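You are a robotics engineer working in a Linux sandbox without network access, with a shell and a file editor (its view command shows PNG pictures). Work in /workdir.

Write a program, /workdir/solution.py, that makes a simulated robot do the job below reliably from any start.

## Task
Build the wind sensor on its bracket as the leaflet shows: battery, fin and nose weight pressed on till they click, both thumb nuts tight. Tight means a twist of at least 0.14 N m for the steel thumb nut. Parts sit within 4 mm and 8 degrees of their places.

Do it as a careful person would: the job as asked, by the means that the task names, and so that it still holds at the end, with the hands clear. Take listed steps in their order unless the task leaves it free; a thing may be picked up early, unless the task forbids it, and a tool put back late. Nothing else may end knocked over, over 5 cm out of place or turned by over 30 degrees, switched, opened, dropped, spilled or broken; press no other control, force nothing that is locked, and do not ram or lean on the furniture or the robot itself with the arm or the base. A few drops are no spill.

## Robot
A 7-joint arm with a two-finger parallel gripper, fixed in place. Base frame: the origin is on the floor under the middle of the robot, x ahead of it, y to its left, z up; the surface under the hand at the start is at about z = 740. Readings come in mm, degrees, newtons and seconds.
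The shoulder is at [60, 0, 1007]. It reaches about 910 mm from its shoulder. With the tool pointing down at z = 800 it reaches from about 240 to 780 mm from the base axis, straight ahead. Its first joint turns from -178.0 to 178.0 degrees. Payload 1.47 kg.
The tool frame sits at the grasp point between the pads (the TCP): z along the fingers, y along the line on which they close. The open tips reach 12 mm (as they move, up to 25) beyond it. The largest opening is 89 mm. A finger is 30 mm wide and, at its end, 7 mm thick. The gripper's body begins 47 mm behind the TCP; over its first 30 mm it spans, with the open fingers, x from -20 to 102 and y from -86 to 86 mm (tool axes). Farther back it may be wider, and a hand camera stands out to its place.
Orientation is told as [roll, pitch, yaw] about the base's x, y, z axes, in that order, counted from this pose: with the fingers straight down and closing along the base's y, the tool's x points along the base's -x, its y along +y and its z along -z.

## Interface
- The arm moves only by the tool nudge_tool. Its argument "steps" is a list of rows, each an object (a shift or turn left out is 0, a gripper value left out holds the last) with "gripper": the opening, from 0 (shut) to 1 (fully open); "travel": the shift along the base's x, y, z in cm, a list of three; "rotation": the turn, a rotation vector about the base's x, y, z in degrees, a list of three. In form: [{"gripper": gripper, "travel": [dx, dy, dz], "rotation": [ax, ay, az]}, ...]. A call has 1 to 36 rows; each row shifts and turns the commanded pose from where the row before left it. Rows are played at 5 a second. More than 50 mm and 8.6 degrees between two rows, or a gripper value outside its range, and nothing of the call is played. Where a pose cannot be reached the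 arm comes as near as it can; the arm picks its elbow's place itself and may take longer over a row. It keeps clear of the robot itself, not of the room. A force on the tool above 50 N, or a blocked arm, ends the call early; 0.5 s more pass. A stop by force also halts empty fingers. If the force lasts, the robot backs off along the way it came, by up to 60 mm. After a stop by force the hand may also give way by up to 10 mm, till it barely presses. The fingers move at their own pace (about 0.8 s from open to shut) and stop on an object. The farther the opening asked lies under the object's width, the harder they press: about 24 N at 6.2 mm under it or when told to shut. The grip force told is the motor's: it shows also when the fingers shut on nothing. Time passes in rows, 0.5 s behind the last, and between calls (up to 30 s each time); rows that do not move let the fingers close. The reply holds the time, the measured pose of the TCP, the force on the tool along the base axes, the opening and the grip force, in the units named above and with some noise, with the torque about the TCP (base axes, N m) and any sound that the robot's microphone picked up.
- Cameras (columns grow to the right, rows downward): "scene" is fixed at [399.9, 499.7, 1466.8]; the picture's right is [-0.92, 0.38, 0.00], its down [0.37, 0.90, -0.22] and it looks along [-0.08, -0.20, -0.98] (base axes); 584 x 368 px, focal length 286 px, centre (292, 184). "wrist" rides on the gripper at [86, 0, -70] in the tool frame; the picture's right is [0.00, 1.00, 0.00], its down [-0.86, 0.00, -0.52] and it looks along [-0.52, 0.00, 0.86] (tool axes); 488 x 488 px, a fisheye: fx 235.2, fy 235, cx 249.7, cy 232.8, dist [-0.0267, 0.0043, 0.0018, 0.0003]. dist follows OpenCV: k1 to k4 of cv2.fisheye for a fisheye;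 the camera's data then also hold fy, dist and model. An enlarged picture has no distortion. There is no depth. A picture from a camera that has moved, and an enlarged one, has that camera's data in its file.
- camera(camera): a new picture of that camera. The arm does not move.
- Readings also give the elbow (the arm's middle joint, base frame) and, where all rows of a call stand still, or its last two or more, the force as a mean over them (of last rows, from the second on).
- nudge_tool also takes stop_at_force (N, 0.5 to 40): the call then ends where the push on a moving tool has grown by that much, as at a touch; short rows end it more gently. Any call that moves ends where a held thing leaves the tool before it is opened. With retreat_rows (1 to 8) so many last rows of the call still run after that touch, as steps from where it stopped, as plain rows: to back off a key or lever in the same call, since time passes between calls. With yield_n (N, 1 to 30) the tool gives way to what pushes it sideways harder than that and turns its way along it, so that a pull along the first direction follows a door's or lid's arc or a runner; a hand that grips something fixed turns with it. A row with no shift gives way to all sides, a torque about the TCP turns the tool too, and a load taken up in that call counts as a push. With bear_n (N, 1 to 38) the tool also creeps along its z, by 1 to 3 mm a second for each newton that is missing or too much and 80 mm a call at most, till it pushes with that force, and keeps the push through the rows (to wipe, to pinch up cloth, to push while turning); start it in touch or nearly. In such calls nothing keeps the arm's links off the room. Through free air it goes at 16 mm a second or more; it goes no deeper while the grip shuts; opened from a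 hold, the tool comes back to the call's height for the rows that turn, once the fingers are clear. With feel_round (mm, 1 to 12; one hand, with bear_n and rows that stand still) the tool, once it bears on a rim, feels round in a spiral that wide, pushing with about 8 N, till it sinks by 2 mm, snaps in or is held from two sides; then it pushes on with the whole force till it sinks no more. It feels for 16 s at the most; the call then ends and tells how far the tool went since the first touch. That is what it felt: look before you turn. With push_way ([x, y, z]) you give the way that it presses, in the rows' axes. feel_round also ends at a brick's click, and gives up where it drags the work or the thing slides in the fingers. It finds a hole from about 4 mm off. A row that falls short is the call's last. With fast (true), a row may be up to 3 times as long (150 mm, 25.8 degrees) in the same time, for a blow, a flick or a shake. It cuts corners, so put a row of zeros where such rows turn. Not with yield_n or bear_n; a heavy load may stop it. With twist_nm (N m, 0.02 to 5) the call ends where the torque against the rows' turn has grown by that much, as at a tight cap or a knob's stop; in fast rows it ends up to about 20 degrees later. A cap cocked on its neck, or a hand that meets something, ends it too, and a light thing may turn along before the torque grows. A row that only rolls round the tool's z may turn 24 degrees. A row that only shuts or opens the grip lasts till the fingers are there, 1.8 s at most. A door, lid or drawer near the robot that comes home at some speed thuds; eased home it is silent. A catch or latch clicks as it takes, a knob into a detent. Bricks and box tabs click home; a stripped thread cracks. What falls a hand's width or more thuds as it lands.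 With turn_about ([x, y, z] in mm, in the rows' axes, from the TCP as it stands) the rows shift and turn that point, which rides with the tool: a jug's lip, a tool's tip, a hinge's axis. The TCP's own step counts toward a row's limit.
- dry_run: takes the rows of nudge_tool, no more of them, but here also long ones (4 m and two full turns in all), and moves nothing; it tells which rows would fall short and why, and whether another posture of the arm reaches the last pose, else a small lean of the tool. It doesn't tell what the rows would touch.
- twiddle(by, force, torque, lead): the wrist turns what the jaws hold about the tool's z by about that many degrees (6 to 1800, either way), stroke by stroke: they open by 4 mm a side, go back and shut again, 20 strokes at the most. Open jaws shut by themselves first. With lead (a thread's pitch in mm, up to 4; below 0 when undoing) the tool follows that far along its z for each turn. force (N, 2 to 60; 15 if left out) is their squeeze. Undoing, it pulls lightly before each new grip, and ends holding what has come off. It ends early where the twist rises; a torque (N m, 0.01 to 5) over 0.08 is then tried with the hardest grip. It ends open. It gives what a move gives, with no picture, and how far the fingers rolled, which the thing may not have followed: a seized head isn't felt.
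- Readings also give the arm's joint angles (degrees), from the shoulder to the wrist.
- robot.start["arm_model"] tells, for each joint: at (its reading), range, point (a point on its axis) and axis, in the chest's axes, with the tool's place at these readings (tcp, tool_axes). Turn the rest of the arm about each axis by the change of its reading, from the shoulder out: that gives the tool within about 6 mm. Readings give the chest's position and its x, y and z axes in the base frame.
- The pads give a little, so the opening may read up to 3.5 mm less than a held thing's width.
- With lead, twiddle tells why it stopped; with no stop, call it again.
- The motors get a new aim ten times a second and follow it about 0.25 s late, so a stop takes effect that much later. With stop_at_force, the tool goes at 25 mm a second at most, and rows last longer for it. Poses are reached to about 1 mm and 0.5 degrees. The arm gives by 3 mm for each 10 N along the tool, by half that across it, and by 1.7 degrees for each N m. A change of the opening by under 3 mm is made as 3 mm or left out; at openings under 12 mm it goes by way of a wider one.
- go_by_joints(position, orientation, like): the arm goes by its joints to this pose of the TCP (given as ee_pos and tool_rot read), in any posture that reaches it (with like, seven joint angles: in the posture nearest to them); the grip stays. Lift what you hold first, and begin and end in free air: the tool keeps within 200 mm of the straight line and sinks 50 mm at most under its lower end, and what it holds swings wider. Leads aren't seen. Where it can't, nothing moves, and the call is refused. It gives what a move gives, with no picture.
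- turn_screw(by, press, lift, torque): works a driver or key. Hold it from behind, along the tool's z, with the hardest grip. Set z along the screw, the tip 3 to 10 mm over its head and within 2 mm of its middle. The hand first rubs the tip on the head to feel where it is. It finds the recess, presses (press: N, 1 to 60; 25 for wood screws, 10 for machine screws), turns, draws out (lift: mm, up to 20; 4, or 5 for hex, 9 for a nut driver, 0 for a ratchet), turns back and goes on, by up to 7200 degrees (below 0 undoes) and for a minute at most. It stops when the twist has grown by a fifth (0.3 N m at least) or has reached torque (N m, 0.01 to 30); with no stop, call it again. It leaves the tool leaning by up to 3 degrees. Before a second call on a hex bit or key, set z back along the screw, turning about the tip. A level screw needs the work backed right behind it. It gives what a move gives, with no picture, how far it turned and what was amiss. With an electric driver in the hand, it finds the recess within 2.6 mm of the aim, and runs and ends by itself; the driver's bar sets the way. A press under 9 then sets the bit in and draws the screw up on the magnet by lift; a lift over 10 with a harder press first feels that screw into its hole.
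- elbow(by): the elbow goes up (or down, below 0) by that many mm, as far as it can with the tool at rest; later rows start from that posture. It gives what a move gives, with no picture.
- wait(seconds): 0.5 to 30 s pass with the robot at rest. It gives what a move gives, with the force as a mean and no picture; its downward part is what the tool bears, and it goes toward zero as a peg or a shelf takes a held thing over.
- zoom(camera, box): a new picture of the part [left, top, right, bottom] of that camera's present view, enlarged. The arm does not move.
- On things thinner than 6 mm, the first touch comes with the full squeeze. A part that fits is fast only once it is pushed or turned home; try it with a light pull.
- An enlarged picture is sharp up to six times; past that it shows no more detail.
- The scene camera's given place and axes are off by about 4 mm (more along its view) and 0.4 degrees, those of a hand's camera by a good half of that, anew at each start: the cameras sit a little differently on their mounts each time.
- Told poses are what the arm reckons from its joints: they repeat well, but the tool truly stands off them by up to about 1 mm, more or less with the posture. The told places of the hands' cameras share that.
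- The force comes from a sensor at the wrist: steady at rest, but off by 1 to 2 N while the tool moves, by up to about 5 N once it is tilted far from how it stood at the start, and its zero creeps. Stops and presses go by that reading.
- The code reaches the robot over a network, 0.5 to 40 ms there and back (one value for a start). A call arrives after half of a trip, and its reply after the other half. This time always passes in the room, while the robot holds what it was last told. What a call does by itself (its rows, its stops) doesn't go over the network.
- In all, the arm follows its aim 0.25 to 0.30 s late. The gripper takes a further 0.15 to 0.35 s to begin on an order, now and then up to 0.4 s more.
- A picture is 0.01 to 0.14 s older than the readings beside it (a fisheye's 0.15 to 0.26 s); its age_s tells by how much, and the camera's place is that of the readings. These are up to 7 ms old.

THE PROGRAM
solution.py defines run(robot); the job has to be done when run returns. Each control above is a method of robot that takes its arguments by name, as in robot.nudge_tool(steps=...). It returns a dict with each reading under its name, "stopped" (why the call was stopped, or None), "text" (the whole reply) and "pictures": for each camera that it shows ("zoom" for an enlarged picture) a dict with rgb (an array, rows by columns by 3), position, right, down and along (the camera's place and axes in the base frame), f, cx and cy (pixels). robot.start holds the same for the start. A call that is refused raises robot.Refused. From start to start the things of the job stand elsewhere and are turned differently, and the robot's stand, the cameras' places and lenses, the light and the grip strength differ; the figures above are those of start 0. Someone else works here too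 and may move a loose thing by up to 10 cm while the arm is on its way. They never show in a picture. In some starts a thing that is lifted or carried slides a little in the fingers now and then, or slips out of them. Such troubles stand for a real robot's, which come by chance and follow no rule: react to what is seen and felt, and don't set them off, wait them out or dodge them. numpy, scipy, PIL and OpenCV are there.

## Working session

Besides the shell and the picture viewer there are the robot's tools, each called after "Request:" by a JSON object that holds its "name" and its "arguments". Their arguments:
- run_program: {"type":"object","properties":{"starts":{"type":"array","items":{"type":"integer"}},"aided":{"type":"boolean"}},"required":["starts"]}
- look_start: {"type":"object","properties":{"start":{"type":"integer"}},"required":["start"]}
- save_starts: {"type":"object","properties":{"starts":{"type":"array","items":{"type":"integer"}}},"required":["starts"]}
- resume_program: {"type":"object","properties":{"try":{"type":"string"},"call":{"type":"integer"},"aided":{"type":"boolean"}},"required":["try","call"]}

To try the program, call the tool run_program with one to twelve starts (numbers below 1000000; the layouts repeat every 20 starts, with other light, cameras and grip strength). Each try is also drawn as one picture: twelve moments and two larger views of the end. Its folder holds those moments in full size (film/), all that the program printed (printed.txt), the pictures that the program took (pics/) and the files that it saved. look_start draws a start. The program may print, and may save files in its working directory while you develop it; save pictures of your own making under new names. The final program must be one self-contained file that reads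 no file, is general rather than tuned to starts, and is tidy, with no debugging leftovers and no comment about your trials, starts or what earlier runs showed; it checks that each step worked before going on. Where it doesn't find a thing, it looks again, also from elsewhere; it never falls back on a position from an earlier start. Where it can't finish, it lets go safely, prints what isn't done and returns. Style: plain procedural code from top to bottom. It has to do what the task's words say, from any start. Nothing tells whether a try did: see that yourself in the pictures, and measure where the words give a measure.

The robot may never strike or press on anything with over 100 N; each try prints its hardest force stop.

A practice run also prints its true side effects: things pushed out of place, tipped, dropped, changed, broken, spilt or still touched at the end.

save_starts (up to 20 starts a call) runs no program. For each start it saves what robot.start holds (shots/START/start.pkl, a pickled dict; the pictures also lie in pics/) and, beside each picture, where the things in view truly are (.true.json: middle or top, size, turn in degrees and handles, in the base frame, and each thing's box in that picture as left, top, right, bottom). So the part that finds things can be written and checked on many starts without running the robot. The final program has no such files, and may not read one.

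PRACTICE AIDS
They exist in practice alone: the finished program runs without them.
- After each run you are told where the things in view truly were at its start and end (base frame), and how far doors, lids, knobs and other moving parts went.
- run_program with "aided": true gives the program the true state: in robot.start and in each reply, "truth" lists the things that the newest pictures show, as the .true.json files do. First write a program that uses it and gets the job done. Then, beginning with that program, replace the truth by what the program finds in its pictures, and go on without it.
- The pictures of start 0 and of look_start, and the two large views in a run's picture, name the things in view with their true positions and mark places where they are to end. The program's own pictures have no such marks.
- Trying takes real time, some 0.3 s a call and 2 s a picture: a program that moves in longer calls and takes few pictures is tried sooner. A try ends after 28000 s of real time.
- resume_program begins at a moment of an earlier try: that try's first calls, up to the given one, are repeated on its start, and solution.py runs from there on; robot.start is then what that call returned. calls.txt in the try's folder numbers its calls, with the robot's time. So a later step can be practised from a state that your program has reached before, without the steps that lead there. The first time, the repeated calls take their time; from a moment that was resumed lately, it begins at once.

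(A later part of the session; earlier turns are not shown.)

```bash
cd /workdir/dev; cat c_fit.py d_arm.py
```

```text
from b_models import *
# ---------------------------------------------------------------- fitting models to pictures

def project(view, points):
    """Pixel places of points of the base frame."""
    p = (np.asarray(points, float) - view.pose[:3, 3]) @ view.pose[:3, :3]
    if view.fisheye is None:
        return view.middle + view.f * p[..., :2] / p[..., 2:].clip(min=1.0)
    r = norm(p[..., :2]) + 1e-9
    a = np.arctan2(r, p[..., 2])
    bent = a * (1 + sum(k * a ** (2 * i + 2) for i, k in enumerate(view.fisheye)))
    return view.middle + view.f * p[..., :2] * (bent / r)[..., None]


def inside(view, pixels, margin=2.0):
    rows, columns = view.rgb.shape[:2]
    return ((pixels > margin) & (pixels < np.array([columns, rows]) - 1 - margin)).all(-1)


def sample(image, pixels):
    flat = pixels.reshape(-1, 2).astype(np.float32)
    padded = np.zeros((-(-len(flat) // 512) * 512 + 512, 2), np.float32)
    padded[:len(flat)] = flat
    values = cv2.remap(image, padded.reshape(-1, 512, 2), None, cv2.INTER_LINEAR, borderMode=cv2.BORDER_REPLICATE)
    return values.reshape(len(padded), -1)[:len(flat)].reshape(*pixels.shape[:-1], -1)


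def make_view(picture):
    """A picture with its camera; blockers are the (solids, pose) of the hand as it stood."""
    told = np.eye(4)
    told[:3, :3] = Rotation.from_matrix(np.c_[picture["right"], picture["down"], picture["along"]]).as_matrix()
    told[:3, 3] = picture["position"]
    rgb = np.asarray(picture["rgb"], np.float32)
    return SimpleNamespace(rgb=rgb, tone=np.sqrt(cv2.GaussianBlur(rgb, (0, 0), 0.8) + 6), told=told,
                           pose=told, f=picture["f"], middle=np.array([picture["cx"], picture["cy"]]) - 0.5,
                           fisheye=picture["dist"] if picture.get("model") == "fisheye" else None,
                           blockers=[])


def seen(view, points, others=()):
    """Which points of the base frame are in the picture and not behind the hand or the others."""
    eye = view.pose[:3, 3]
    ok = inside(view, project(view, points)) & ((points - eye) @ view.pose[:3, 2] > 10)
    for solids, T in list(others) + view.blockers:
        back = inverse(T)
        ok[ok] = ~hidden_by(solids, apply(back, points[ok]), apply(back, eye), slack=-0.3)
    return ok


def visible_edges(model, T, view, others=()):
    """The edges that show of a model at T and of its riders, which are pairs of a model and its place on this one."""
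    eye = apply(inverse(T), view.pose[:3, 3])
    edges = np.vstack(model.edges + [silhouette(s, eye) for s in model.rounds])
    edges = edges[~hidden_by(model.solids, edges[:, :3], eye)]
    edges = edges[norm(np.cross(edges[:, 3:], unit(eye - edges[:, :3]))) > 0.15]
    edges = edges[seen(view, apply(T, edges[:, :3]), [*others, *((m.solids, T @ place) for m, place in model.riders)])]
    return np.vstack([edges] + [moved_edge(place, visible_edges(m, T @ place, view, [*others, (model.solids, T)]))
                                for m, place in model.riders])


def edge_normals(view, T, edges):
    """Pixel places, unit normals and pixels per mm of model edges."""
    points = apply(T, edges[:, :3])
    pixels = project(view, points)
    tangent = unit(project(view, apply(T, edges[:, :3] + 0.2 * edges[:, 3:])) - pixels)
    away = points - view.pose[:3, 3]
    scale = view.f / (away @ view.pose[:3, 2] if view.fisheye is None else norm(away))
    return pixels, tangent @ [[0, 1], [-1, 0]], scale


def edge_matches(model, T, view, reach, others=()):
    """For each visible edge point, the three strongest steps of colour across it within reach."""
    edges = visible_edges(model, T, view, others)
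    if len(edges) < 4:
        return None
    pixels, normal, scale = edge_normals(view, T, edges)
    half = int(max(3, reach * np.median(scale))) + 2
    across = np.arange(-half, half + 1.0)
    spots = pixels[:, None] + across[:, None] * normal[:, None]
    side = (normal @ [[0, 1], [-1, 0]])[:, None] * np.clip(0.5 * np.median(scale), 0.7, 2.5)
    profile = sum(sample(view.tone, spots + k * side) for k in (-1, -0.5, 0, 0.5, 1)) / 5
    slope = norm(profile[:, 2:] - profile[:, :-2]) * inside(view, spots[:, 1:-1], 1)
    a, b, c = slope[:, :-2], slope[:, 1:-1], slope[:, 2:]
    peaks = np.where((b >= a) & (b > c), b, 0)
    place = across[2:-2] + (0.5 * (a - c) / (a - 2 * b + c - 1e-6)).clip(-0.5, 0.5)
    best = np.argsort(-peaks, 1)[:, :3]
    strength = np.take_along_axis(peaks, best, 1)
    return SimpleNamespace(view=view, points=edges[:, :3], normal=normal, scale=scale,
                           targets=(pixels * normal).sum(1)[:, None] + np.take_along_axis(place, best, 1),
                           strength=(strength - 0.12).clip(min=0) / (strength + 0.35))


def edge_errors(match, T, camera=None):
    """Distances in mm from the model's edge points to their candidate steps."""
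    view = match.view if camera is None else SimpleNamespace(**{**vars(match.view), "pose": camera})
    across = (project(view, apply(T, match.points)) * match.normal).sum(1)
    return (match.targets - across[:, None]) / match.scale[:, None]


def settle(errors, strength, spread, start, width):
    """Robust least squares: errors(v) gives candidates' errors, spread is each parameter's prior."""
    v, free = start.copy(), np.flatnonzero(spread > 0)
    base = errors(start)
    slopes = np.stack([(base - errors(start + 0.01 * np.eye(len(v))[i]))[:, 0] / 0.01 for i in free], 1)
    rows = np.arange(len(base))
    for narrow in (1.0, 1.0, 0.8, 0.6, 0.5, 0.5):
        error = base - (slopes @ (v - start)[free])[:, None]
        weight = strength / (1 + (error / (width * narrow)) ** 2) ** 2
        pick = weight.argmax(1)
        error, weight = error[rows, pick], weight[rows, pick] / (0.25 + 0.5 * width) ** 2
        normal = (slopes * weight[:, None]).T @ slopes + np.diag(spread[free] ** -2.0)
        v[free] += np.linalg.solve(normal, slopes.T @ (weight * error) - v[free] / spread[free] ** 2)
    return v


def fit(model, guess, views, spread, reach=3.0, others=(), about=np.eye(4), squeezed=None):
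    """The pose near the guess at which the model's edges lie on the pictures' edges.

    spread tells how far each shift and turn may be off, in the axes of the frame about, which rides
    on the model. A thing squeezed by a tool at some pose gives a little between its fingers. Also
    tells the share of the visible edge points that found support, and their number.
    """
    def placed(u):
        return nudged(guess @ about, u[:6]) @ inverse(about)

    def drawn(u):
        if squeezed is None:
            return placed(u)
        return squeezed @ np.diag([1, 0.96 + u[6] / 100, 1, 1]) @ inverse(squeezed) @ placed(u)

    spread, v = np.r_[spread, squeezed is not None], np.zeros(7)
    for width in (reach, reach * 0.6, max(0.8, reach * 0.3), 0.7, 0.5):
        matches = [m for m in (edge_matches(model, drawn(v), view, 1.5 * width, others) for view in views) if m]
        if not matches:
            return SimpleNamespace(pose=guess, support=0.0, count=0)
        strength = np.vstack([m.strength for m in matches])
        errors = lambda u: np.vstack([edge_errors(m, drawn(u)) for m in matches])
        v = settle(errors, strength, spread, v, width)
    blur = np.concatenate([np.maximum(0.45, 0.8 / m.scale) for m in matches])[:, None]
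    support = ((abs(errors(v)) < blur) * (strength / 0.3).clip(max=1)).max(1)
    return SimpleNamespace(pose=placed(v), support=support.mean(), count=len(support))


def slide(model, T, view, reach, others, ways):
    """Tries all shifts of a pose along two ways, within reach; gives the best score of its edges and that pose."""
    edges = visible_edges(model, T, view, others)
    if len(edges) < 12:
        return 0.0, T
    edges = edges[::1 + len(edges) // 160]
    pixels, normal, scale = edge_normals(view, T, edges)
    slopes = np.stack([project(view, apply(T, edges[:, :3]) + way) - pixels for way in ways], -1)
    steps = np.arange(-reach, reach + 0.1, 1.25)
    shifts = np.array(list(itertools.product(steps, steps)))
    spots, across = pixels + (slopes @ shifts.T).transpose(2, 0, 1), normal * np.maximum(scale, 1.3)[:, None]
    step = norm(sample(view.tone, spots + across) - sample(view.tone, spots - across))
    score = (step / (step + 0.8)).mean(1)
    return score.max(), shift(*shifts[score.argmax()] @ ways) @ T


def search(model, guesses, views, spread, reach, others=(), ways=np.eye(3)[:2], **options):
    """Like fit, but from many rough guesses, each of which may be off by reach."""
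    slid = sorted((slide(model, T, views[0], reach, others, ways) for T in guesses), key=lambda pair: -pair[0])
    starts = []
    for _, T in slid:
        if len(starts) < 4 and all(norm(apply(T, model.skin) - apply(other, model.skin)).max() > 4 for other in starts):
            starts.append(T)
    return max((fit(model, T, views, spread, 2.5, others, **options) for T in starts), key=lambda found: found.support)


def calibrate(model, guess, views, others=()):
    """How the camera sits on its mount, and the pose of a fixed thing seen from several sides."""
    spread, v = np.array([3, 3, 3, 0.4, 0.4, 0.4, 5, 5, 0.02, 0, 0, 2]), np.zeros(12)
    for width in (4.0, 3.0, 2.0, 1.2, 0.8, 0.6, 0.5):
        for view in views:
            view.pose = nudged(view.told, v[:6])
        matches = [m for m in (edge_matches(model, nudged(guess, v[6:]), view, 1.5 * width, others)
                               for view in views) if m]
        errors = lambda u: np.vstack([edge_errors(m, nudged(guess, u[6:]), nudged(m.view.told, u[:6]))
                                      for m in matches])
        v = settle(errors, np.vstack([m.strength for m in matches]), spread, v, width)
    for view in views:
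        view.pose = nudged(view.told, v[:6])
    return nudged(np.eye(4), v[:6]), nudged(guess, v[6:])
from c_fit import *
# ---------------------------------------------------------------- the arm

FULL_OPENING = 88.8
SWING = 115.0  # the first joint stays short of the mast behind the shoulder
POINTING_DOWN = turn(y=180)
ROLLS = np.arange(-170.0, 171.0, 4.0)
DETOURS = [([], 0, 0), ([0.5], 10, 112), ([0.5], -5, 112), ([0.25, 0.75], 0, 112), ([0, 0.5, 1], -12, 108)]
CAMERA = shift(85.7, 0, -70) @ turn(y=-31.15) @ turn(z=90)

arm = SimpleNamespace(robot=None, pose=None, joints=None, opening=FULL_OPENING, reply=None, mount=np.eye(4),
                      held=None, in_hand=None, width=None, clicks=0, at_rest=False, idle_force=np.zeros(3))
world = {}


class Trouble(Exception):
    """A step went wrong in a way that another try may put right."""


def note(reply):
    arm.reply, arm.joints, arm.opening = reply, np.array(reply["joint angles"], float), reply["width"]
    arm.clicks += any(word in str(reply.get("heard")) for word in ("snap", "click"))
    arm.pose, arm.at_rest = shift(*reply["ee_pos"]), False
    arm.pose[:3, :3] = Rotation.from_euler("xyz", reply["tool_rot"], degrees=True).as_matrix() @ POINTING_DOWN[:3, :3]
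    return reply


def learn_arm(robot):
    """Reads the arm's links from its model, as they stand with all joints at zero."""
    arm.robot = robot
    note(robot.start)
    model, chest = robot.start["arm_model"], shift(*robot.start["chest position"])
    chest[:3, :3] = np.array(robot.start["chest axes"]).T
    arm.zero, arm.limits = np.array(model["at"]), np.array(model["range"]).T
    arm.limits[:, 0] = arm.limits[:, 0].clip(-SWING, SWING)
    arm.points, arm.axes = apply(chest, model["point"]), unit(np.array(model["axis"]) @ chest[:3, :3].T)
    arm.start = arm.aim = arm.pose
    arm.shoulder = arm.points[0]
    T, points, axes = forward(np.zeros(7))
    arm.upper, arm.fore = points[3] - points[1], points[5] - points[3]
    unrolled = Rotation.from_rotvec(-ROLLS[:, None] * UP, degrees=True)
    arm.wrist, arm.hinge = unrolled.apply(apply(inverse(T), points[5])), unrolled.apply(axes[5] @ T[:3, :3])
    arm.lens = make_view(robot.start["pictures"]["wrist"])


def forward(joints):
    """The tool's pose, and a point and the axis of each joint."""
    turns = Rotation.from_rotvec(arm.axes * (joints - arm.zero)[:, None], degrees=True).as_matrix()
    T, points, axes = np.eye(4), np.zeros((7, 3)), np.zeros((7, 3))
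    for i in range(7):
        points[i], axes[i] = apply(T, arm.points[i]), T[:3, :3] @ arm.axes[i]
        T[:3, :3] = T[:3, :3] @ turns[i]
        T[:3, 3] = points[i] - T[:3, :3] @ arm.points[i]
    return T @ arm.start, points, axes


def postures(T, stretch=0.996):
    """The joint angles, with the elbow upright, that give this pose; the least twisted come first.

    Each roll of the last joint puts the wrist somewhere; it counts where the wrist's hinge
    then stands square to the forearm.
    """
    wrist, hinge = apply(T, arm.wrist) - arm.shoulder, arm.hinge @ T[:3, :3].T
    a, b, c = norm(arm.upper), norm(arm.fore), norm(wrist)
    if c.min() > stretch * (a + b):
        return []
    swing, slope = np.arctan2(wrist[:, 1], wrist[:, 0]), np.arctan2(norm(wrist[:, :2]), wrist[:, 2])
    upper = slope - np.arccos(((a * a + c * c - b * b) / (2 * a * c)).clip(-1, 1)) - np.arctan2(*arm.upper[::2])
    fore = slope + np.arccos(((b * b + c * c - a * a) / (2 * b * c)).clip(-1, 1)) - np.arctan2(*arm.fore[::2])
    along = np.c_[np.sin(fore) * np.cos(swing), np.sin(fore) * np.sin(swing), np.cos(fore)]
    side = np.c_[-np.sin(swing), np.cos(swing), 0 * swing]
    twist = np.arctan2((np.cross(side, hinge) * along).sum(1), (side * hinge).sum(1))
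    bend = np.arctan2((np.cross(along, T[:3, 2]) * hinge).sum(1), along @ T[:3, 2])
    table = np.c_[np.degrees(np.c_[swing, upper, 0 * swing, fore - upper, twist, bend]), ROLLS]
    miss, found = (along * hinge).sum(1), []
    for i in np.flatnonzero((miss[:-1] > 0) != (miss[1:] > 0)):
        share = miss[i] / (miss[i] - miss[i + 1])
        joints = wrap(table[i] + share * wrap(table[i + 1] - table[i]))
        within = (joints > arm.limits[0] + 4).all() and (joints < arm.limits[1] - 4).all()
        if within and c[i] + share * (c[i + 1] - c[i]) < stretch * (a + b):
            found.append(joints)
    return sorted(found, key=twistedness)


def twistedness(joints):
    return abs(joints[4]) / 90 + (joints[6] / 130) ** 4


def azimuth(point):
    return heading(np.asarray(point) - arm.shoulder)


def reach_of(point):
    return norm((np.asarray(point) - arm.shoulder)[:2])


def tool_pose(point, yaw, lean=0.0, toward=0.0):
    """The tool at a point with its camera on the side away from yaw, its tip leaning toward a heading."""
    axis = np.array([np.sin(np.radians(toward)), -np.cos(np.radians(toward)), 0])
    return shift(*point) @ turn(*axis * lean) @ turn(z=yaw) @ POINTING_DOWN


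def obstacles(*ignored):
    points = [apply(item.pose, item.model.skin) for name, item in world.items() if name not in ignored + (arm.held,)]
    return np.vstack(points + [np.zeros((1, 3))])


@functools.cache
def hand_corners(opening):
    return np.array([corner for s in hand_solids(opening) for corner in itertools.product(*zip(s.lo, s.hi))])


def hand_height(T, opening):
    """How far the hand's lowest point is over the table."""
    return (hand_corners(opening) @ T[2, :3]).min() + T[2, 3] - TABLE


def clearance(T, joints, opening, points, load=None):
    """The least distance from the hand, the wrist and a load to the points and the table, whose height is well known."""
    solids = hand_solids(opening)
    local = apply(inverse(T), points)
    near = local[(abs(local - [25, 0, -80]) < [110, 110, 130]).all(1)]
    near[:, 1] = abs(near[:, 1])
    gaps = [25.0, -depth_in([s for s in solids if s.hi[1] > 0], near).max(initial=-25), 3 * hand_height(T, opening)]
    if load:
        model = world[load].model
        local = apply(inverse(arm.in_hand), local)
        gaps.append(-depth_in(model.solids, local[norm(local) < norm(model.skin).max() + 25]).max(initial=-25))
        gaps.append(lowest(model, T @ arm.in_hand) - TABLE)
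    _, at, _ = forward(joints)
    flange = apply(T, [0, 0, -200])
    centres = np.array([flange, (flange + at[5]) / 2] + [at[5] + share * (at[3] - at[5]) for share in (0, 0.25, 0.5)])
    return min(*gaps, cdist(centres, points).min() - 58, centres[:, 2].min() - TABLE - 58)


def rows_through(poses, opening=None):
    rows, last = [], arm.aim
    for T in poses:
        rows.append({"travel": ((T[:3, 3] - last[:3, 3]) / 10).tolist(),
                     "rotation": rotvec(T[:3, :3] @ last[:3, :3].T).tolist()})
        if opening is not None:
            rows[-1]["gripper"] = float(np.clip(opening / FULL_OPENING, 0, 1))
        last = T
    return rows


def between(A, B, step=25.0, swing=6.0):
    """Poses along the straight way from A to B."""
    v = offset(A, B)
    n = int(np.ceil(max(norm(v[:3]) / step, norm(v[3:]) / swing, 1e-3)))
    return [nudged(A, v * k / n) for k in range(1, n + 1)]


def play(poses, opening=None, **options):
    """Moves through the poses. Rows add to the commanded pose, which is never far from the measured one."""
    rows = rows_through(poses, opening)
    for first in range(0, len(rows), 36):
        reply = note(arm.robot.nudge_tool(steps=rows[first:first + 36], **options))
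        if reply["stopped"]:
            break
    lag = offset(arm.pose, poses[-1]).reshape(2, 3) * (not reply["stopped"] and "bear_n" not in options)
    arm.aim = nudged(arm.pose, (unit(lag) * np.minimum(norm(lag), [0.6, 0.4])[:, None]).ravel())
    return reply


def come_to_rest():
    """Pictures lag behind the readings, so the arm has to stand still before one is taken."""
    if not arm.at_rest:
        arm.idle_force = note(arm.robot.wait(seconds=0.6))["wrist_force"]
        arm.at_rest = True


def go_straight(T, step=25.0):
    if play(between(arm.aim, T, step))["stopped"]:
        raise Trouble("the hand met something")


def keeps_clear(way, points, room, ends):
    """Whether a way, as pairs of a pose and joint angles, has this much room; near the ends it may be tighter."""
    for T, joints in way or []:
        wanted = min([room] + [gap - 1 + 0.1 * max(0, norm(T[:3, 3] - end) - 30) for end, gap in ends])
        if clearance(T, joints, arm.opening, points, arm.held) < wanted:
            return False
    return bool(way)


def way_through(A, joints, poses):
    """The way from A through these poses; None where the arm can't follow it smoothly."""
    way = [(A, joints)]
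    for T in poses:
        joints = min(postures(T, 0.999), key=lambda other: abs(other - way[-1][1]).max(), default=None)
        if joints is None or abs(joints - way[-1][1]).max() > (25 if way[1:] else 45):
            return None
        way.append((T, joints))
    return way


def straight_way(A, joints, B):
    return way_through(A, joints, between(A, B, 12, 4))


def joint_way(a, b):
    """The way of a move by the joints; None where the robot wouldn't take it as it is."""
    share = np.linspace(0, 1, int(abs((b - a) / [1.5, 1.5, 2, 1.5, 3, 3, 6]).max()) + 2)
    way = [(forward(joints)[0], joints) for joints in a + share[:, None] * (b - a)]
    path = np.array([T[:3, 3] for T, _ in way])
    chord = path[0] + share[:, None] * (path[-1] - path[0])
    return way if norm(path - chord).max() < 170 and path[:, 2].min() > min(path[0, 2], path[-1, 2]) - 40 else None


def exits(T, joints, is_clear):
    """Ways from a pose up into more room, each higher than the last, as legs that go straight or by the joints."""
    sideways = [apply(turn(z=azimuth(T[:3, 3]) + angle), [1, 0, 0]) for angle in (180, 135, -135, 90, -90, 45, -45, 0)]
    directions = [UP, -T[:3, 2]] + [UP + slant * side for slant in (0.35, 0.9) for side in sideways]
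    found = [("straight", [(T, joints)])]
    for lift in (50, 110, 190):
        rise = np.clip(860 + lift - T[2, 3], 0, lift)
        legs = itertools.chain(
            (("straight", straight_way(T, joints, shift(*rise * way) @ T)) for way in directions),
            (("joints", joint_way(joints, joints + rise / 12 * np.array([aside, -1 - bend / 2, 0, bend, 0, 0, 0])))
             for bend, aside in itertools.product((0, 1, 2), (0, -0.5, 0.5))))
        found += itertools.islice((leg for leg in legs if is_clear(leg[1])), int(rise > 5))
    return found


def ways_to(T, points, room):
    """Clear ways from here to T, simplest first, as lists of legs."""
    v, goals = offset(arm.pose, T), postures(T, 0.999)
    gaps = [clearance(T, goal, arm.opening, points, arm.held) for goal in goals]
    ends = [(arm.pose[:3, 3], clearance(arm.pose, arm.joints, arm.opening, points, arm.held)),
            (T[:3, 3], max(gaps + [0.0]))]
    is_clear = lambda way: keeps_clear(way, points, room, ends)
    if norm(v[:3]) < 130 and norm(v[3:]) < 30 and is_clear(straight_way(arm.pose, arm.joints, T)):
        yield [("straight", straight_way(arm.pose, arm.joints, T))]
    outs = exits(arm.pose, arm.joints, is_clear)
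    for goal in (goal for goal, gap in zip(goals, gaps) if gap > ends[1][1] - 1):
        pairs = sorted(itertools.product(outs, exits(T, goal, is_clear)), key=lambda pair: len(pair[0][1] + pair[1][1]))
        for detour, (out, (kind, back)) in itertools.product(DETOURS, pairs):
            stops = stops_between(out[1][-1][1], back[-1][1], *detour)
            legs = [joint_way(*pair) for pair in zip(stops, stops[1:])]
            if all(legs) and all(map(is_clear, legs)):
                yield [out] + [("joints", leg) for leg in legs] + [(kind, back[::-1])]


def stops_between(a, b, shares, upper, elbow):
    """Postures from a to b; those in between have the hand drawn in and held high."""
    stops = [a + share * (b - a) for share in shares]
    for stop in stops:
        stop[1:4] = upper, 0, elbow
        stop[5] = np.clip(stop[5], -25, 25) if abs(b[4] - a[4]) > 60 else stop[5]
    return [a, *stops, b]


def follow(kind, way):
    T, joints = way[-1]
    if kind == "joints":
        angles = Rotation.from_matrix((T @ inverse(POINTING_DOWN))[:3, :3]).as_euler("xyz", degrees=True)
        reply = note(arm.robot.go_by_joints(position=T[:3, 3].tolist(), orientation=angles.tolist(), like=joints.tolist()))
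        arm.aim = arm.pose if reply["stopped"] else T
    elif abs(offset(way[0][0], T)).max() > 0.01:
        reply = play(between(arm.aim, T))
    else:
        return
    if reply["stopped"]:
        raise Trouble(f"stopped on the way ({reply['stopped']})")


def travel(T):
    """Goes to T through free air."""
    points, refusals = obstacles(), 0
    while refusals < 4:
        ways = (legs for room in (16, 5, 1.5) for legs in ways_to(T, points, room))
        legs = next(itertools.islice(ways, refusals, None), None)
        if legs is None:
            break
        try:
            for leg in legs:
                follow(*leg)
        except arm.robot.Refused:
            refusals += 1
            continue
        if norm(arm.pose[:3, 3] - T[:3, 3]) > 5:
            raise Trouble("the arm falls short")
        return
    raise Trouble("no free way for the hand")


# ---------------------------------------------------------------- looking

def hand_view(picture):
    """A view from the hand camera, tied to the tool's pose and corrected for how the camera sits."""
    view = make_view(picture)
    view.tool = view.pose @ inverse(CAMERA)
    view.tool[:3, 3] = arm.pose[:3, 3]
    view.told = view.tool @ CAMERA
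    view.pose = view.told @ arm.mount
    view.blockers = [(hand_solids(arm.opening)[5:] + hand_solids(arm.opening)[:1], view.tool)]
    return view


def snap(points, margin=8.0):
    """An enlarged picture from the hand camera that takes in these points."""
    come_to_rest()
    arm.lens.pose = arm.pose @ CAMERA
    points = np.atleast_2d(points)
    pixels = project(arm.lens, points)
    half = np.ptp(pixels, axis=0).max() / 2 + margin * arm.lens.f / norm(points - arm.lens.pose[:3, 3]).min()
    half = np.clip(half, 28, 150)
    middle = np.clip((pixels.min(0) + pixels.max(0)) / 2, half + 10, 478 - half)
    reply = arm.robot.zoom(camera="wrist", box=[int(round(v)) for v in np.r_[middle - half, middle + half]])
    view = hand_view(reply["pictures"]["zoom"])
    keep_view(view, reply)  # DBG
    return view


def looking_at(point, yaw, distance, lean=0.0, toward=0.0, slant=22.0):
    """The tool pose that has the point at this distance from the camera, slant degrees off the tool's z."""
    T = tool_pose(point, yaw, lean, toward)
    sight = np.array([-np.sin(np.radians(slant)), 0, np.cos(np.radians(slant))])
    return T @ shift(*-(CAMERA[:3, 3] + distance * sight))
```

```bash
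cd /workdir/dev; cat e_hand.py f_find.py
```

```text
from d_arm import *
# ---------------------------------------------------------------- measuring things

STANDING = (2, 2, 0.7, 0, 0, 4)
LOOSE = (3, 3, 3, 4, 4, 4)
HELD = (1.5, 1.5, 1.5, 4, 4, 4)
SEEN, CLEARLY_SEEN = 0.6, 0.88


def kind_of(name):
    return name.rstrip(" 123")


def riders_of(base):
    """The parts that turn with the hub or the vane."""
    return [name for name, item in world.items() if item.base == base != "bracket"]


def others_than(*names):
    return [(item.model.solids, item.pose) for name, item in world.items() if name not in names]


def put(name, pose):
    """Notes where a thing is now, with what rides on it."""
    for rider in riders_of(name):
        world[rider].pose = pose @ inverse(world[name].pose) @ world[rider].pose
    world[name].pose = pose


def carry_along():
    if arm.held:
        put(arm.held, arm.pose @ arm.in_hand)


def picture_of(name, margin=6.0):
    come_to_rest()
    carry_along()
    item = world[name]
    return snap(apply(item.pose, item.model.skin), margin)


def pivoted(T, frame, axis, angles):
    """The poses that T takes when it is turned by these angles about an axis of a frame."""
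    return [frame @ turn(**{axis: angle}) @ inverse(frame) @ T for angle in angles]


def rest_of(item):
    """Of the ways in which a thing can rest, the number of the one nearest to how it lies."""
    return int(np.argmax([rest[2, :3] @ item.pose[2, :3] for rest in item.model.rests]))


def level_frame(model, rest):
    """The frame in the middle of a model that is level when it rests like this."""
    return shift(*model.skin.mean(0)) @ turn(*-rotvec(rest))


def measure(name, views, spread, turnings=((np.eye(4), "z", [0]),), reach=8.0, enough=CLEARLY_SEEN, ways=np.eye(3)[:2], **options):
    """Fits a thing to views; tells whether it was seen. While the fit is poor, searches through one turning after the other.

    A turning is a frame that rides on the thing, an axis of that frame and the angles to try.
    """
    item, others = world[name], others_than(name, *riders_of(name))
    riders = [(world[rider].model, inverse(item.pose) @ world[rider].pose) for rider in riders_of(name)]
    model = SimpleNamespace(**{**vars(item.model), "riders": riders})
    best = fit(model, item.pose, views, spread, 3.0, others, **options)
    for frame, axis, angles in turnings:
        if best.support < enough:
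            guesses = [T for start in (best.pose, item.pose) for T in pivoted(start, start @ frame, axis, angles)]
            found = search(model, guesses, views, spread, reach, others, ways, **options)
            best = found if (found.support - best.support) * found.count > 6 else best
    say('measure', name, views[0].n, offset(item.pose, best.pose), 'support %.2f' % best.support, best.count)  # DBG
    if best.support > SEEN:
        put(name, best.pose)
    return best.support > SEEN


def label_side(T, view):
    """Which end of a battery at T has the lettering: 1 for its top, -1 for its bottom, 0 if the view doesn't tell."""
    for side, z in ((1, 32), (-1, 0)):
        points = apply(T, np.mgrid[-13:13:27j, -4:4:9j, z:z + 1].reshape(3, -1).T)
        if side * T[:3, 2] @ unit(view.pose[:3, 3] - points[0]) > 0.25 and seen(view, points).mean() > 0.9:
            blue, white = np.percentile(sample(view.rgb, project(view, points))[:, 0] + 8, (30, 92))
            return side if white > 1.45 * blue else -side
    return 0


def right_way_up(model, T, view):
    return T @ shift(z=32) @ HEAD if model is BATTERY and label_side(T, view) < 0 else T


def measure_on_table(name):
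    item, view = world[name], picture_of(name)
    level = level_frame(item.model, item.model.rests[rest_of(item)])
    spread = STANDING if lean_of(item.pose @ level) < 0.01 and item.model is not CUP else LOOSE
    seen_there = measure(name, [view], spread, [(level, "z", range(-12, 13, 3))], about=level)
    item.pose = right_way_up(item.model, item.pose, view)
    return seen_there


def measure_in_hand():
    """Finds how the held part sits between the fingers now."""
    item, views = world[arm.held], [picture_of(arm.held)]
    pads = inverse(item.pose) @ arm.pose @ shift(z=tip_of(arm.opening) - 5)
    turnings = [(pads, "y", range(-30, 31, 3))]
    if item.model is CUP:
        turnings += [(shift(*BOWL.centre), axis, range(-24, 25, 3)) for axis in "yxzy"]
    if item.model is VANE:
        turnings += [(np.eye(4), "z", np.arange(-21, 22, 1.5)), (pads, "y", np.arange(-21, 22, 1.5))]
        views.append(snap(apply(item.pose, BOSS)))
    if not (arm.opening > arm.width / 2 and measure(arm.held, views, HELD, turnings, ways=arm.pose[:3, [0, 2]].T, about=pads,
                                                    squeezed=views[0].tool if item.model is CUP else None)):
        raise Trouble(f"the {arm.held} isn't seen in the hand")
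    arm.in_hand = inverse(arm.pose) @ item.pose


def measure_base(base, focus=None):
    """Measures the bracket, or the hub or the vane with what rides on it, from where the hand is."""
    item = world[base]
    views = [] if focus is None else [snap(apply(item.pose, focus), 6)]
    if base == "bracket":
        return measure(base, views, (2, 2, 0.5, 0, 0, 0), reach=4, enough=0.75)
    turning = np.eye(4), "z", np.arange(-30, 31, 1 if base == "vane" else 3)
    return measure(base, [picture_of(base, 14)] + views, (1.2, 1.2, 1, 1.5, 1.5, 3), [turning], 1.25, 0.75, about=shift(z=14))


# ---------------------------------------------------------------- taking and leaving

def set_grip(opening):
    return play([arm.aim], opening)


def feel_to(T, force, step=2.0):
    """Goes straight toward T until it pushes with this force; gives the distance that is left."""
    play(between(arm.aim, T, step, 2), stop_at_force=force)
    return norm(arm.pose[:3, 3] - T[:3, 3])


def bear_down(force, rows=8, **options):
    return play([arm.aim] * rows, bear_n=float(np.clip(force + arm.idle_force[2], 1, 38)), push_way=[0, 0, -1], **options)


def hover(name, grip):
    set_grip(grip.opening)
    travel(world[name].pose @ grip.tool @ shift(z=-40))


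def take_hold(name, grip):
    """From just over a thing, goes down to it and shuts the fingers on it."""
    goal = world[name].pose @ grip.tool
    go_straight(goal @ shift(z=-28))
    if feel_to(goal, 6, 4) > 3:
        go_straight(goal @ shift(z=-40), 10)
        raise Trouble(f"the fingers met something on the way to the {name}")
    arm.width = grip.width
    set_grip(0)
    if not max(2, grip.width - 5) < arm.opening < grip.width + 3 + 0.5 * abs(grip.askew):
        let_go()
        raise Trouble(f"the fingers missed the {name}")


def start_carrying(name, grip):
    arm.held, arm.in_hand = name, inverse(arm.pose) @ world[name].pose @ grip.tool @ inverse(grip.shut)


def let_go():
    carry_along()
    set_grip(max(arm.width, arm.opening) + 10)
    arm.held = arm.width = None
    feel_to(arm.aim @ shift(z=-40), 15, 8)
from e_hand import *
# ---------------------------------------------------------------- finding things

CELL, SPAN = 2.0, 560
# Ranges of lightness, warmth and redness, as logarithms of ratios to the table's colour.
SHADES = {"grey": [(-1.0, 9), (-0.8, -0.11), (-9, 9)], "black": [(-9, -0.8), (-0.6, 0.15), (-9, 9)],
          "white": [(-0.3, 9), (-0.35, -0.08), (-9, 9)], "blue": [(-9, 9), (-9, -0.33), (-9, 9)],
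          "brass": [(-9, 9), (0.2, 9), (-9, -0.12)], "wood": [(-9, 9), (0.2, 9), (-0.3, 0.3)],
          "red": [(-9, 9), (0.3, 9), (0.25, 9)]}
KINDS = {"bracket": (BRACKET, "grey black"), "cup stand": (CUP_STAND, "wood"),
         "fin": (FIN, "red"), "fin stand": (FIN_STAND, "wood"), "vane": (VANE, "grey"), "hub": (HUB, "grey"), "cup": (CUP, "black"),
         "battery": (BATTERY, "blue"), "nose": (NOSE, "brass"), "nut": (NUT, "white"), "bearing": (BEARING, "grey")}
table_top = []


def largest_part(mask):
    labels, count = ndimage.label(mask)
    return labels == np.bincount(labels.ravel(), minlength=2)[1:].argmax() + 1


def table_map(view):
    """Lays a wide view flat on the table: its colours, where the top is bare and where something lies on it."""
    eye, steps = view.pose[:3, 3], np.arange(-SPAN, SPAN, CELL)
    grid = np.stack(np.meshgrid(eye[0] + steps, eye[1] + steps, TABLE), -1)[:, :, 0]
    pixels = project(view, grid)
    logs = np.log(cv2.GaussianBlur(sample(view.rgb, pixels), (0, 0), 0.7) + 8)
    shown = ndimage.binary_erosion(seen(view, grid.reshape(-1, 3)).reshape(grid.shape[:2])
                                   & (norm(pixels - view.middle) < 1.1 * view.f), iterations=3)
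    tone = logs @ np.array([[1 / 3, 1, 1], [1 / 3, 0, -2], [1 / 3, -1, 1]])
    light = tone[..., 0]
    smooth = ndimage.maximum_filter(light, 7) - ndimage.minimum_filter(light, 7) < 0.16
    plain = largest_part(shown & smooth & (tone[..., 1] > 0.15) & (light > np.percentile(light, 90) - 0.6))
    if plain.sum() * CELL ** 2 < 30000:
        return None
    tone = tone - np.median(tone[plain], 0)
    like = (norm(tone[..., 1:]) < 0.12) & (abs(tone[..., 0] + 0.1) < 0.42)
    bare = largest_part(ndimage.binary_opening(shown & like))
    top = cv2.fillConvexPoly(np.zeros(bare.shape, np.uint8), cv2.convexHull(cv2.findNonZero(bare.astype(np.uint8))), 1)
    return SimpleNamespace(eye=eye, grid=grid, tone=tone, shown=shown, bare=bare, top=ndimage.binary_erosion(top, iterations=3))


def cells_of(chart, points):
    """Where points show on a table map, as its columns and rows."""
    ray = points - chart.eye
    return (ray[..., :2] * ((TABLE - chart.eye[2]) / ray[..., 2:].clip(max=-20)) + SPAN) / CELL


def covered(chart, items, margin):
    """The cells of a table map that these things hide."""
    mask = np.zeros(chart.bare.shape, np.uint8)
    for item in items:
        for solid in item.model.solids:
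            cells = cells_of(chart, apply(item.pose, skin([solid], norm(solid.hi - solid.lo) / 6)))
            cv2.fillConvexPoly(mask, cv2.convexHull(np.round(cells).astype(np.int32)), 1)
    return ndimage.distance_transform_edt(mask == 0) * CELL <= margin


def likeness(chart, shades):
    """How well each cell has one of the shades, from 0 to 1."""
    ranges = np.array([SHADES[shade] for shade in shades.split()])[:, None, None]
    inside_by = np.minimum(chart.tone - ranges[..., 0], ranges[..., 1] - chart.tone) / [0.4, 0.12, 0.15]
    return (inside_by.min(-1).max(0) + 0.5).clip(0, 1)


def best_spots(chart, probes, spots, yaws):
    """For each yaw, the best of the spots for a thing whose probes, pairs of points and a map, should all score high."""
    found = []
    for yaw in yaws:
        score = 1
        for points, values in probes:
            cells = cells_of(chart, spots[:, None] + apply(turn(z=yaw), points))
            cells = np.round(cells).astype(int).clip(0, len(values) - 1)
            score = score * values[cells[..., 1], cells[..., 0]].mean(1)
        found.append((score.max(), upright(spots[score.argmax()], yaw)))
    return sorted(found, key=lambda pair: -pair[0])


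def leaflet_pose(chart):
    """The leaflet is light along its foot and sides, and has bare table next to them."""
    foot = shift(*BOARD[:3, 3] * [1, 1, 0])
    probes = []
    for k, values in ((9, 1.0 * (chart.shown & ~chart.bare & (chart.tone[..., 0] > -0.4) & (chart.tone[..., 1] < 0))), (-9, 1.0 * chart.bare)):
        for edge in ([line((-200, k, 0), (200, k, 0), 20)], [line((x, 10, 0), (x, 70, 0), 6) for x in (k - 210, 210 - k)]):
            probes.append((apply(inverse(foot) @ BOARD, np.vstack(edge)[:, :3]), cv2.GaussianBlur(values, (0, 0), 3.5)))
    border = ndimage.maximum_filter(probes[0][1], 9) * ndimage.maximum_filter(chart.bare, 9) > 0.3
    if not border[::3, ::3].any():
        return 0.0, None
    _, T = best_spots(chart, probes, chart.grid[::3, ::3][border[::3, ::3]], azimuth(chart.eye) - 90 + np.arange(-80, 81, 2))[0]
    score, T = best_spots(chart, probes, chart.grid[norm(chart.grid - T[:3, 3]) < 25], yaw_of(T) + np.arange(-3, 3.1, 0.5))[0]
    return score, T @ inverse(foot)


def coarse_poses(chart, kind, rest, free):
    """Poses, best first, in which a thing resting like this would cover free cells of its colour."""
    model, shades = KINDS[kind]
    values = cv2.GaussianBlur(likeness(chart, shades) * free, (0, 0), 1.2)
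    points = apply(rest, model.skin)
    middle = np.r_[np.median(points[:, :2], 0), 0]
    size = np.ptp(points[:, :2], axis=0).max()
    stride = 1 + int(size / 100)
    spots = chart.grid[::stride, ::stride][ndimage.maximum_filter(values, 9)[::stride, ::stride] > 0.45]
    if not len(spots):
        return []
    probes = [(np.random.default_rng(0).permutation(points)[:90] - middle, values)]
    around = np.mgrid[-1:1:40j, -1:1:40j, :1].reshape(3, -1).T * (size * 0.7 + 25) + np.median(points, 0)
    gap = cdist(around[:, :2], points[:, :2]).min(1)
    probes.append((around[abs(gap - 18) < 6][::3] - middle, 1 - 0.6 * values))
    yaws = np.arange(0, max(model.symmetry if lean_of(rest) < 1 else 360, 1), np.clip(round(400 / size), 2, 10))
    return [(score, T @ shift(*-middle) @ rest) for score, T in best_spots(chart, probes, spots, yaws)]


def wide_look(T):
    """Goes to T and maps the table from there; None where it can't. Notes where the top has room to spare."""
    try:
        travel(T)
    except Trouble:
        return None
    come_to_rest()
    reply = arm.robot.camera(camera="wrist")
    view = hand_view(reply["pictures"]["wrist"])
    keep_view(view, reply, "wrist")  # DBG
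    chart = table_map(view)
    if chart:
        roomy = ndimage.distance_transform_edt(chart.bare) * CELL > 30
        table_top.extend(chart.grid[::10, ::10][roomy[::10, ::10]])
    return chart


def overlook(bearing, reach=490, height=350, lean=15):
    """A tool pose high over the table, on this bearing from the shoulder."""
    bearing = np.clip(bearing, 8 - SWING, SWING - 8)
    point = apply(upright(arm.shoulder * [1, 1, 0], bearing), [reach, 0, TABLE + height])
    return tool_pose(point, bearing + 180, lean, bearing)


def pick_out(kind, chart, free, fallen):
    """Tries the likeliest place for a thing in an enlarged picture; gives the best fit there, or None."""
    model, _ = KINDS[kind]
    rests = model.rests if fallen else model.rests[:1]
    lists = [coarse_poses(chart, kind, rest, free) for rest in rests]
    score, best = max((pair for poses in lists for pair in poses), key=lambda pair: pair[0], default=(0, None))
    if score < 0.3:
        return None
    middle, fits = model.skin.mean(0), []
    view = snap(apply(best, model.skin), 12 + 8 * fallen)
    spread = {"bracket": (2, 2, 3, 0.5, 0.5, 2), "cup": LOOSE}.get(kind, STANDING)
    for rest, poses in zip(rests, lists):
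        near = [(s, T) for s, T in poses if s > 0.5 * score and norm(apply(T, middle) - apply(best, middle)) < 30]
        if near:
            guesses = [T for s, T in near[:72] if s > 0.75 * near[0][0]]
            fits.append(search(model, guesses, [view], spread, 10, others_than(), about=level_frame(model, rest)))
            say('pick_out', kind, view.n, len(fits), '%.2f %.2f' % (near[0][0], fits[-1].support), fits[-1].count, len(guesses), fits[-1].pose[:3, 3], fits[-1].pose[2, :3])  # DBG
    found = max(fits, key=lambda found: (found.support - 0.55) * np.sqrt(found.count))
    found.pose = right_way_up(model, found.pose, view)
    return found


def survey(T, names, fallen):
    """Looks from T for those of these things whose places aren't known."""
    chart = wide_look(T)
    if chart is None:
        return
    near = chart.top & chart.shown & (norm((chart.grid - chart.eye)[..., :2]) < chart.eye[2] - TABLE)
    near &= ~covered(chart, world.values(), 4)
    for kind in KINDS:
        free, misses = near.copy(), 0
        while misses < 3 and (name := next((n for n in names if kind_of(n) == kind and n not in world), None)):
            found = pick_out(kind, chart, free, fallen)
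            if found is None:
                break
            item = SimpleNamespace(model=KINDS[kind][0], pose=found.pose, base=None)
            hides = covered(chart, [item], 4)
            free &= ~hides
            if found.support > (0.55 if kind in ("bracket", "cup stand") else 0.65):
                world[name], near = item, near & ~hides
            else:
                misses += 1


def find(names, bearing, fallen=False):
    """Looks for the missing ones of these things from one place after another; tells whether all were found."""
    rounds = itertools.product([(490, 350, 15), (600, 280, 25), (330, 280, 20)], (0, -32, 32, -64, 64))
    for stance, by in rounds:
        if any(name not in world for name in names) and abs(bearing + by) < SWING + 16:
            survey(overlook(bearing + by, *stance), names, fallen)
    return all(name in world for name in names)
```

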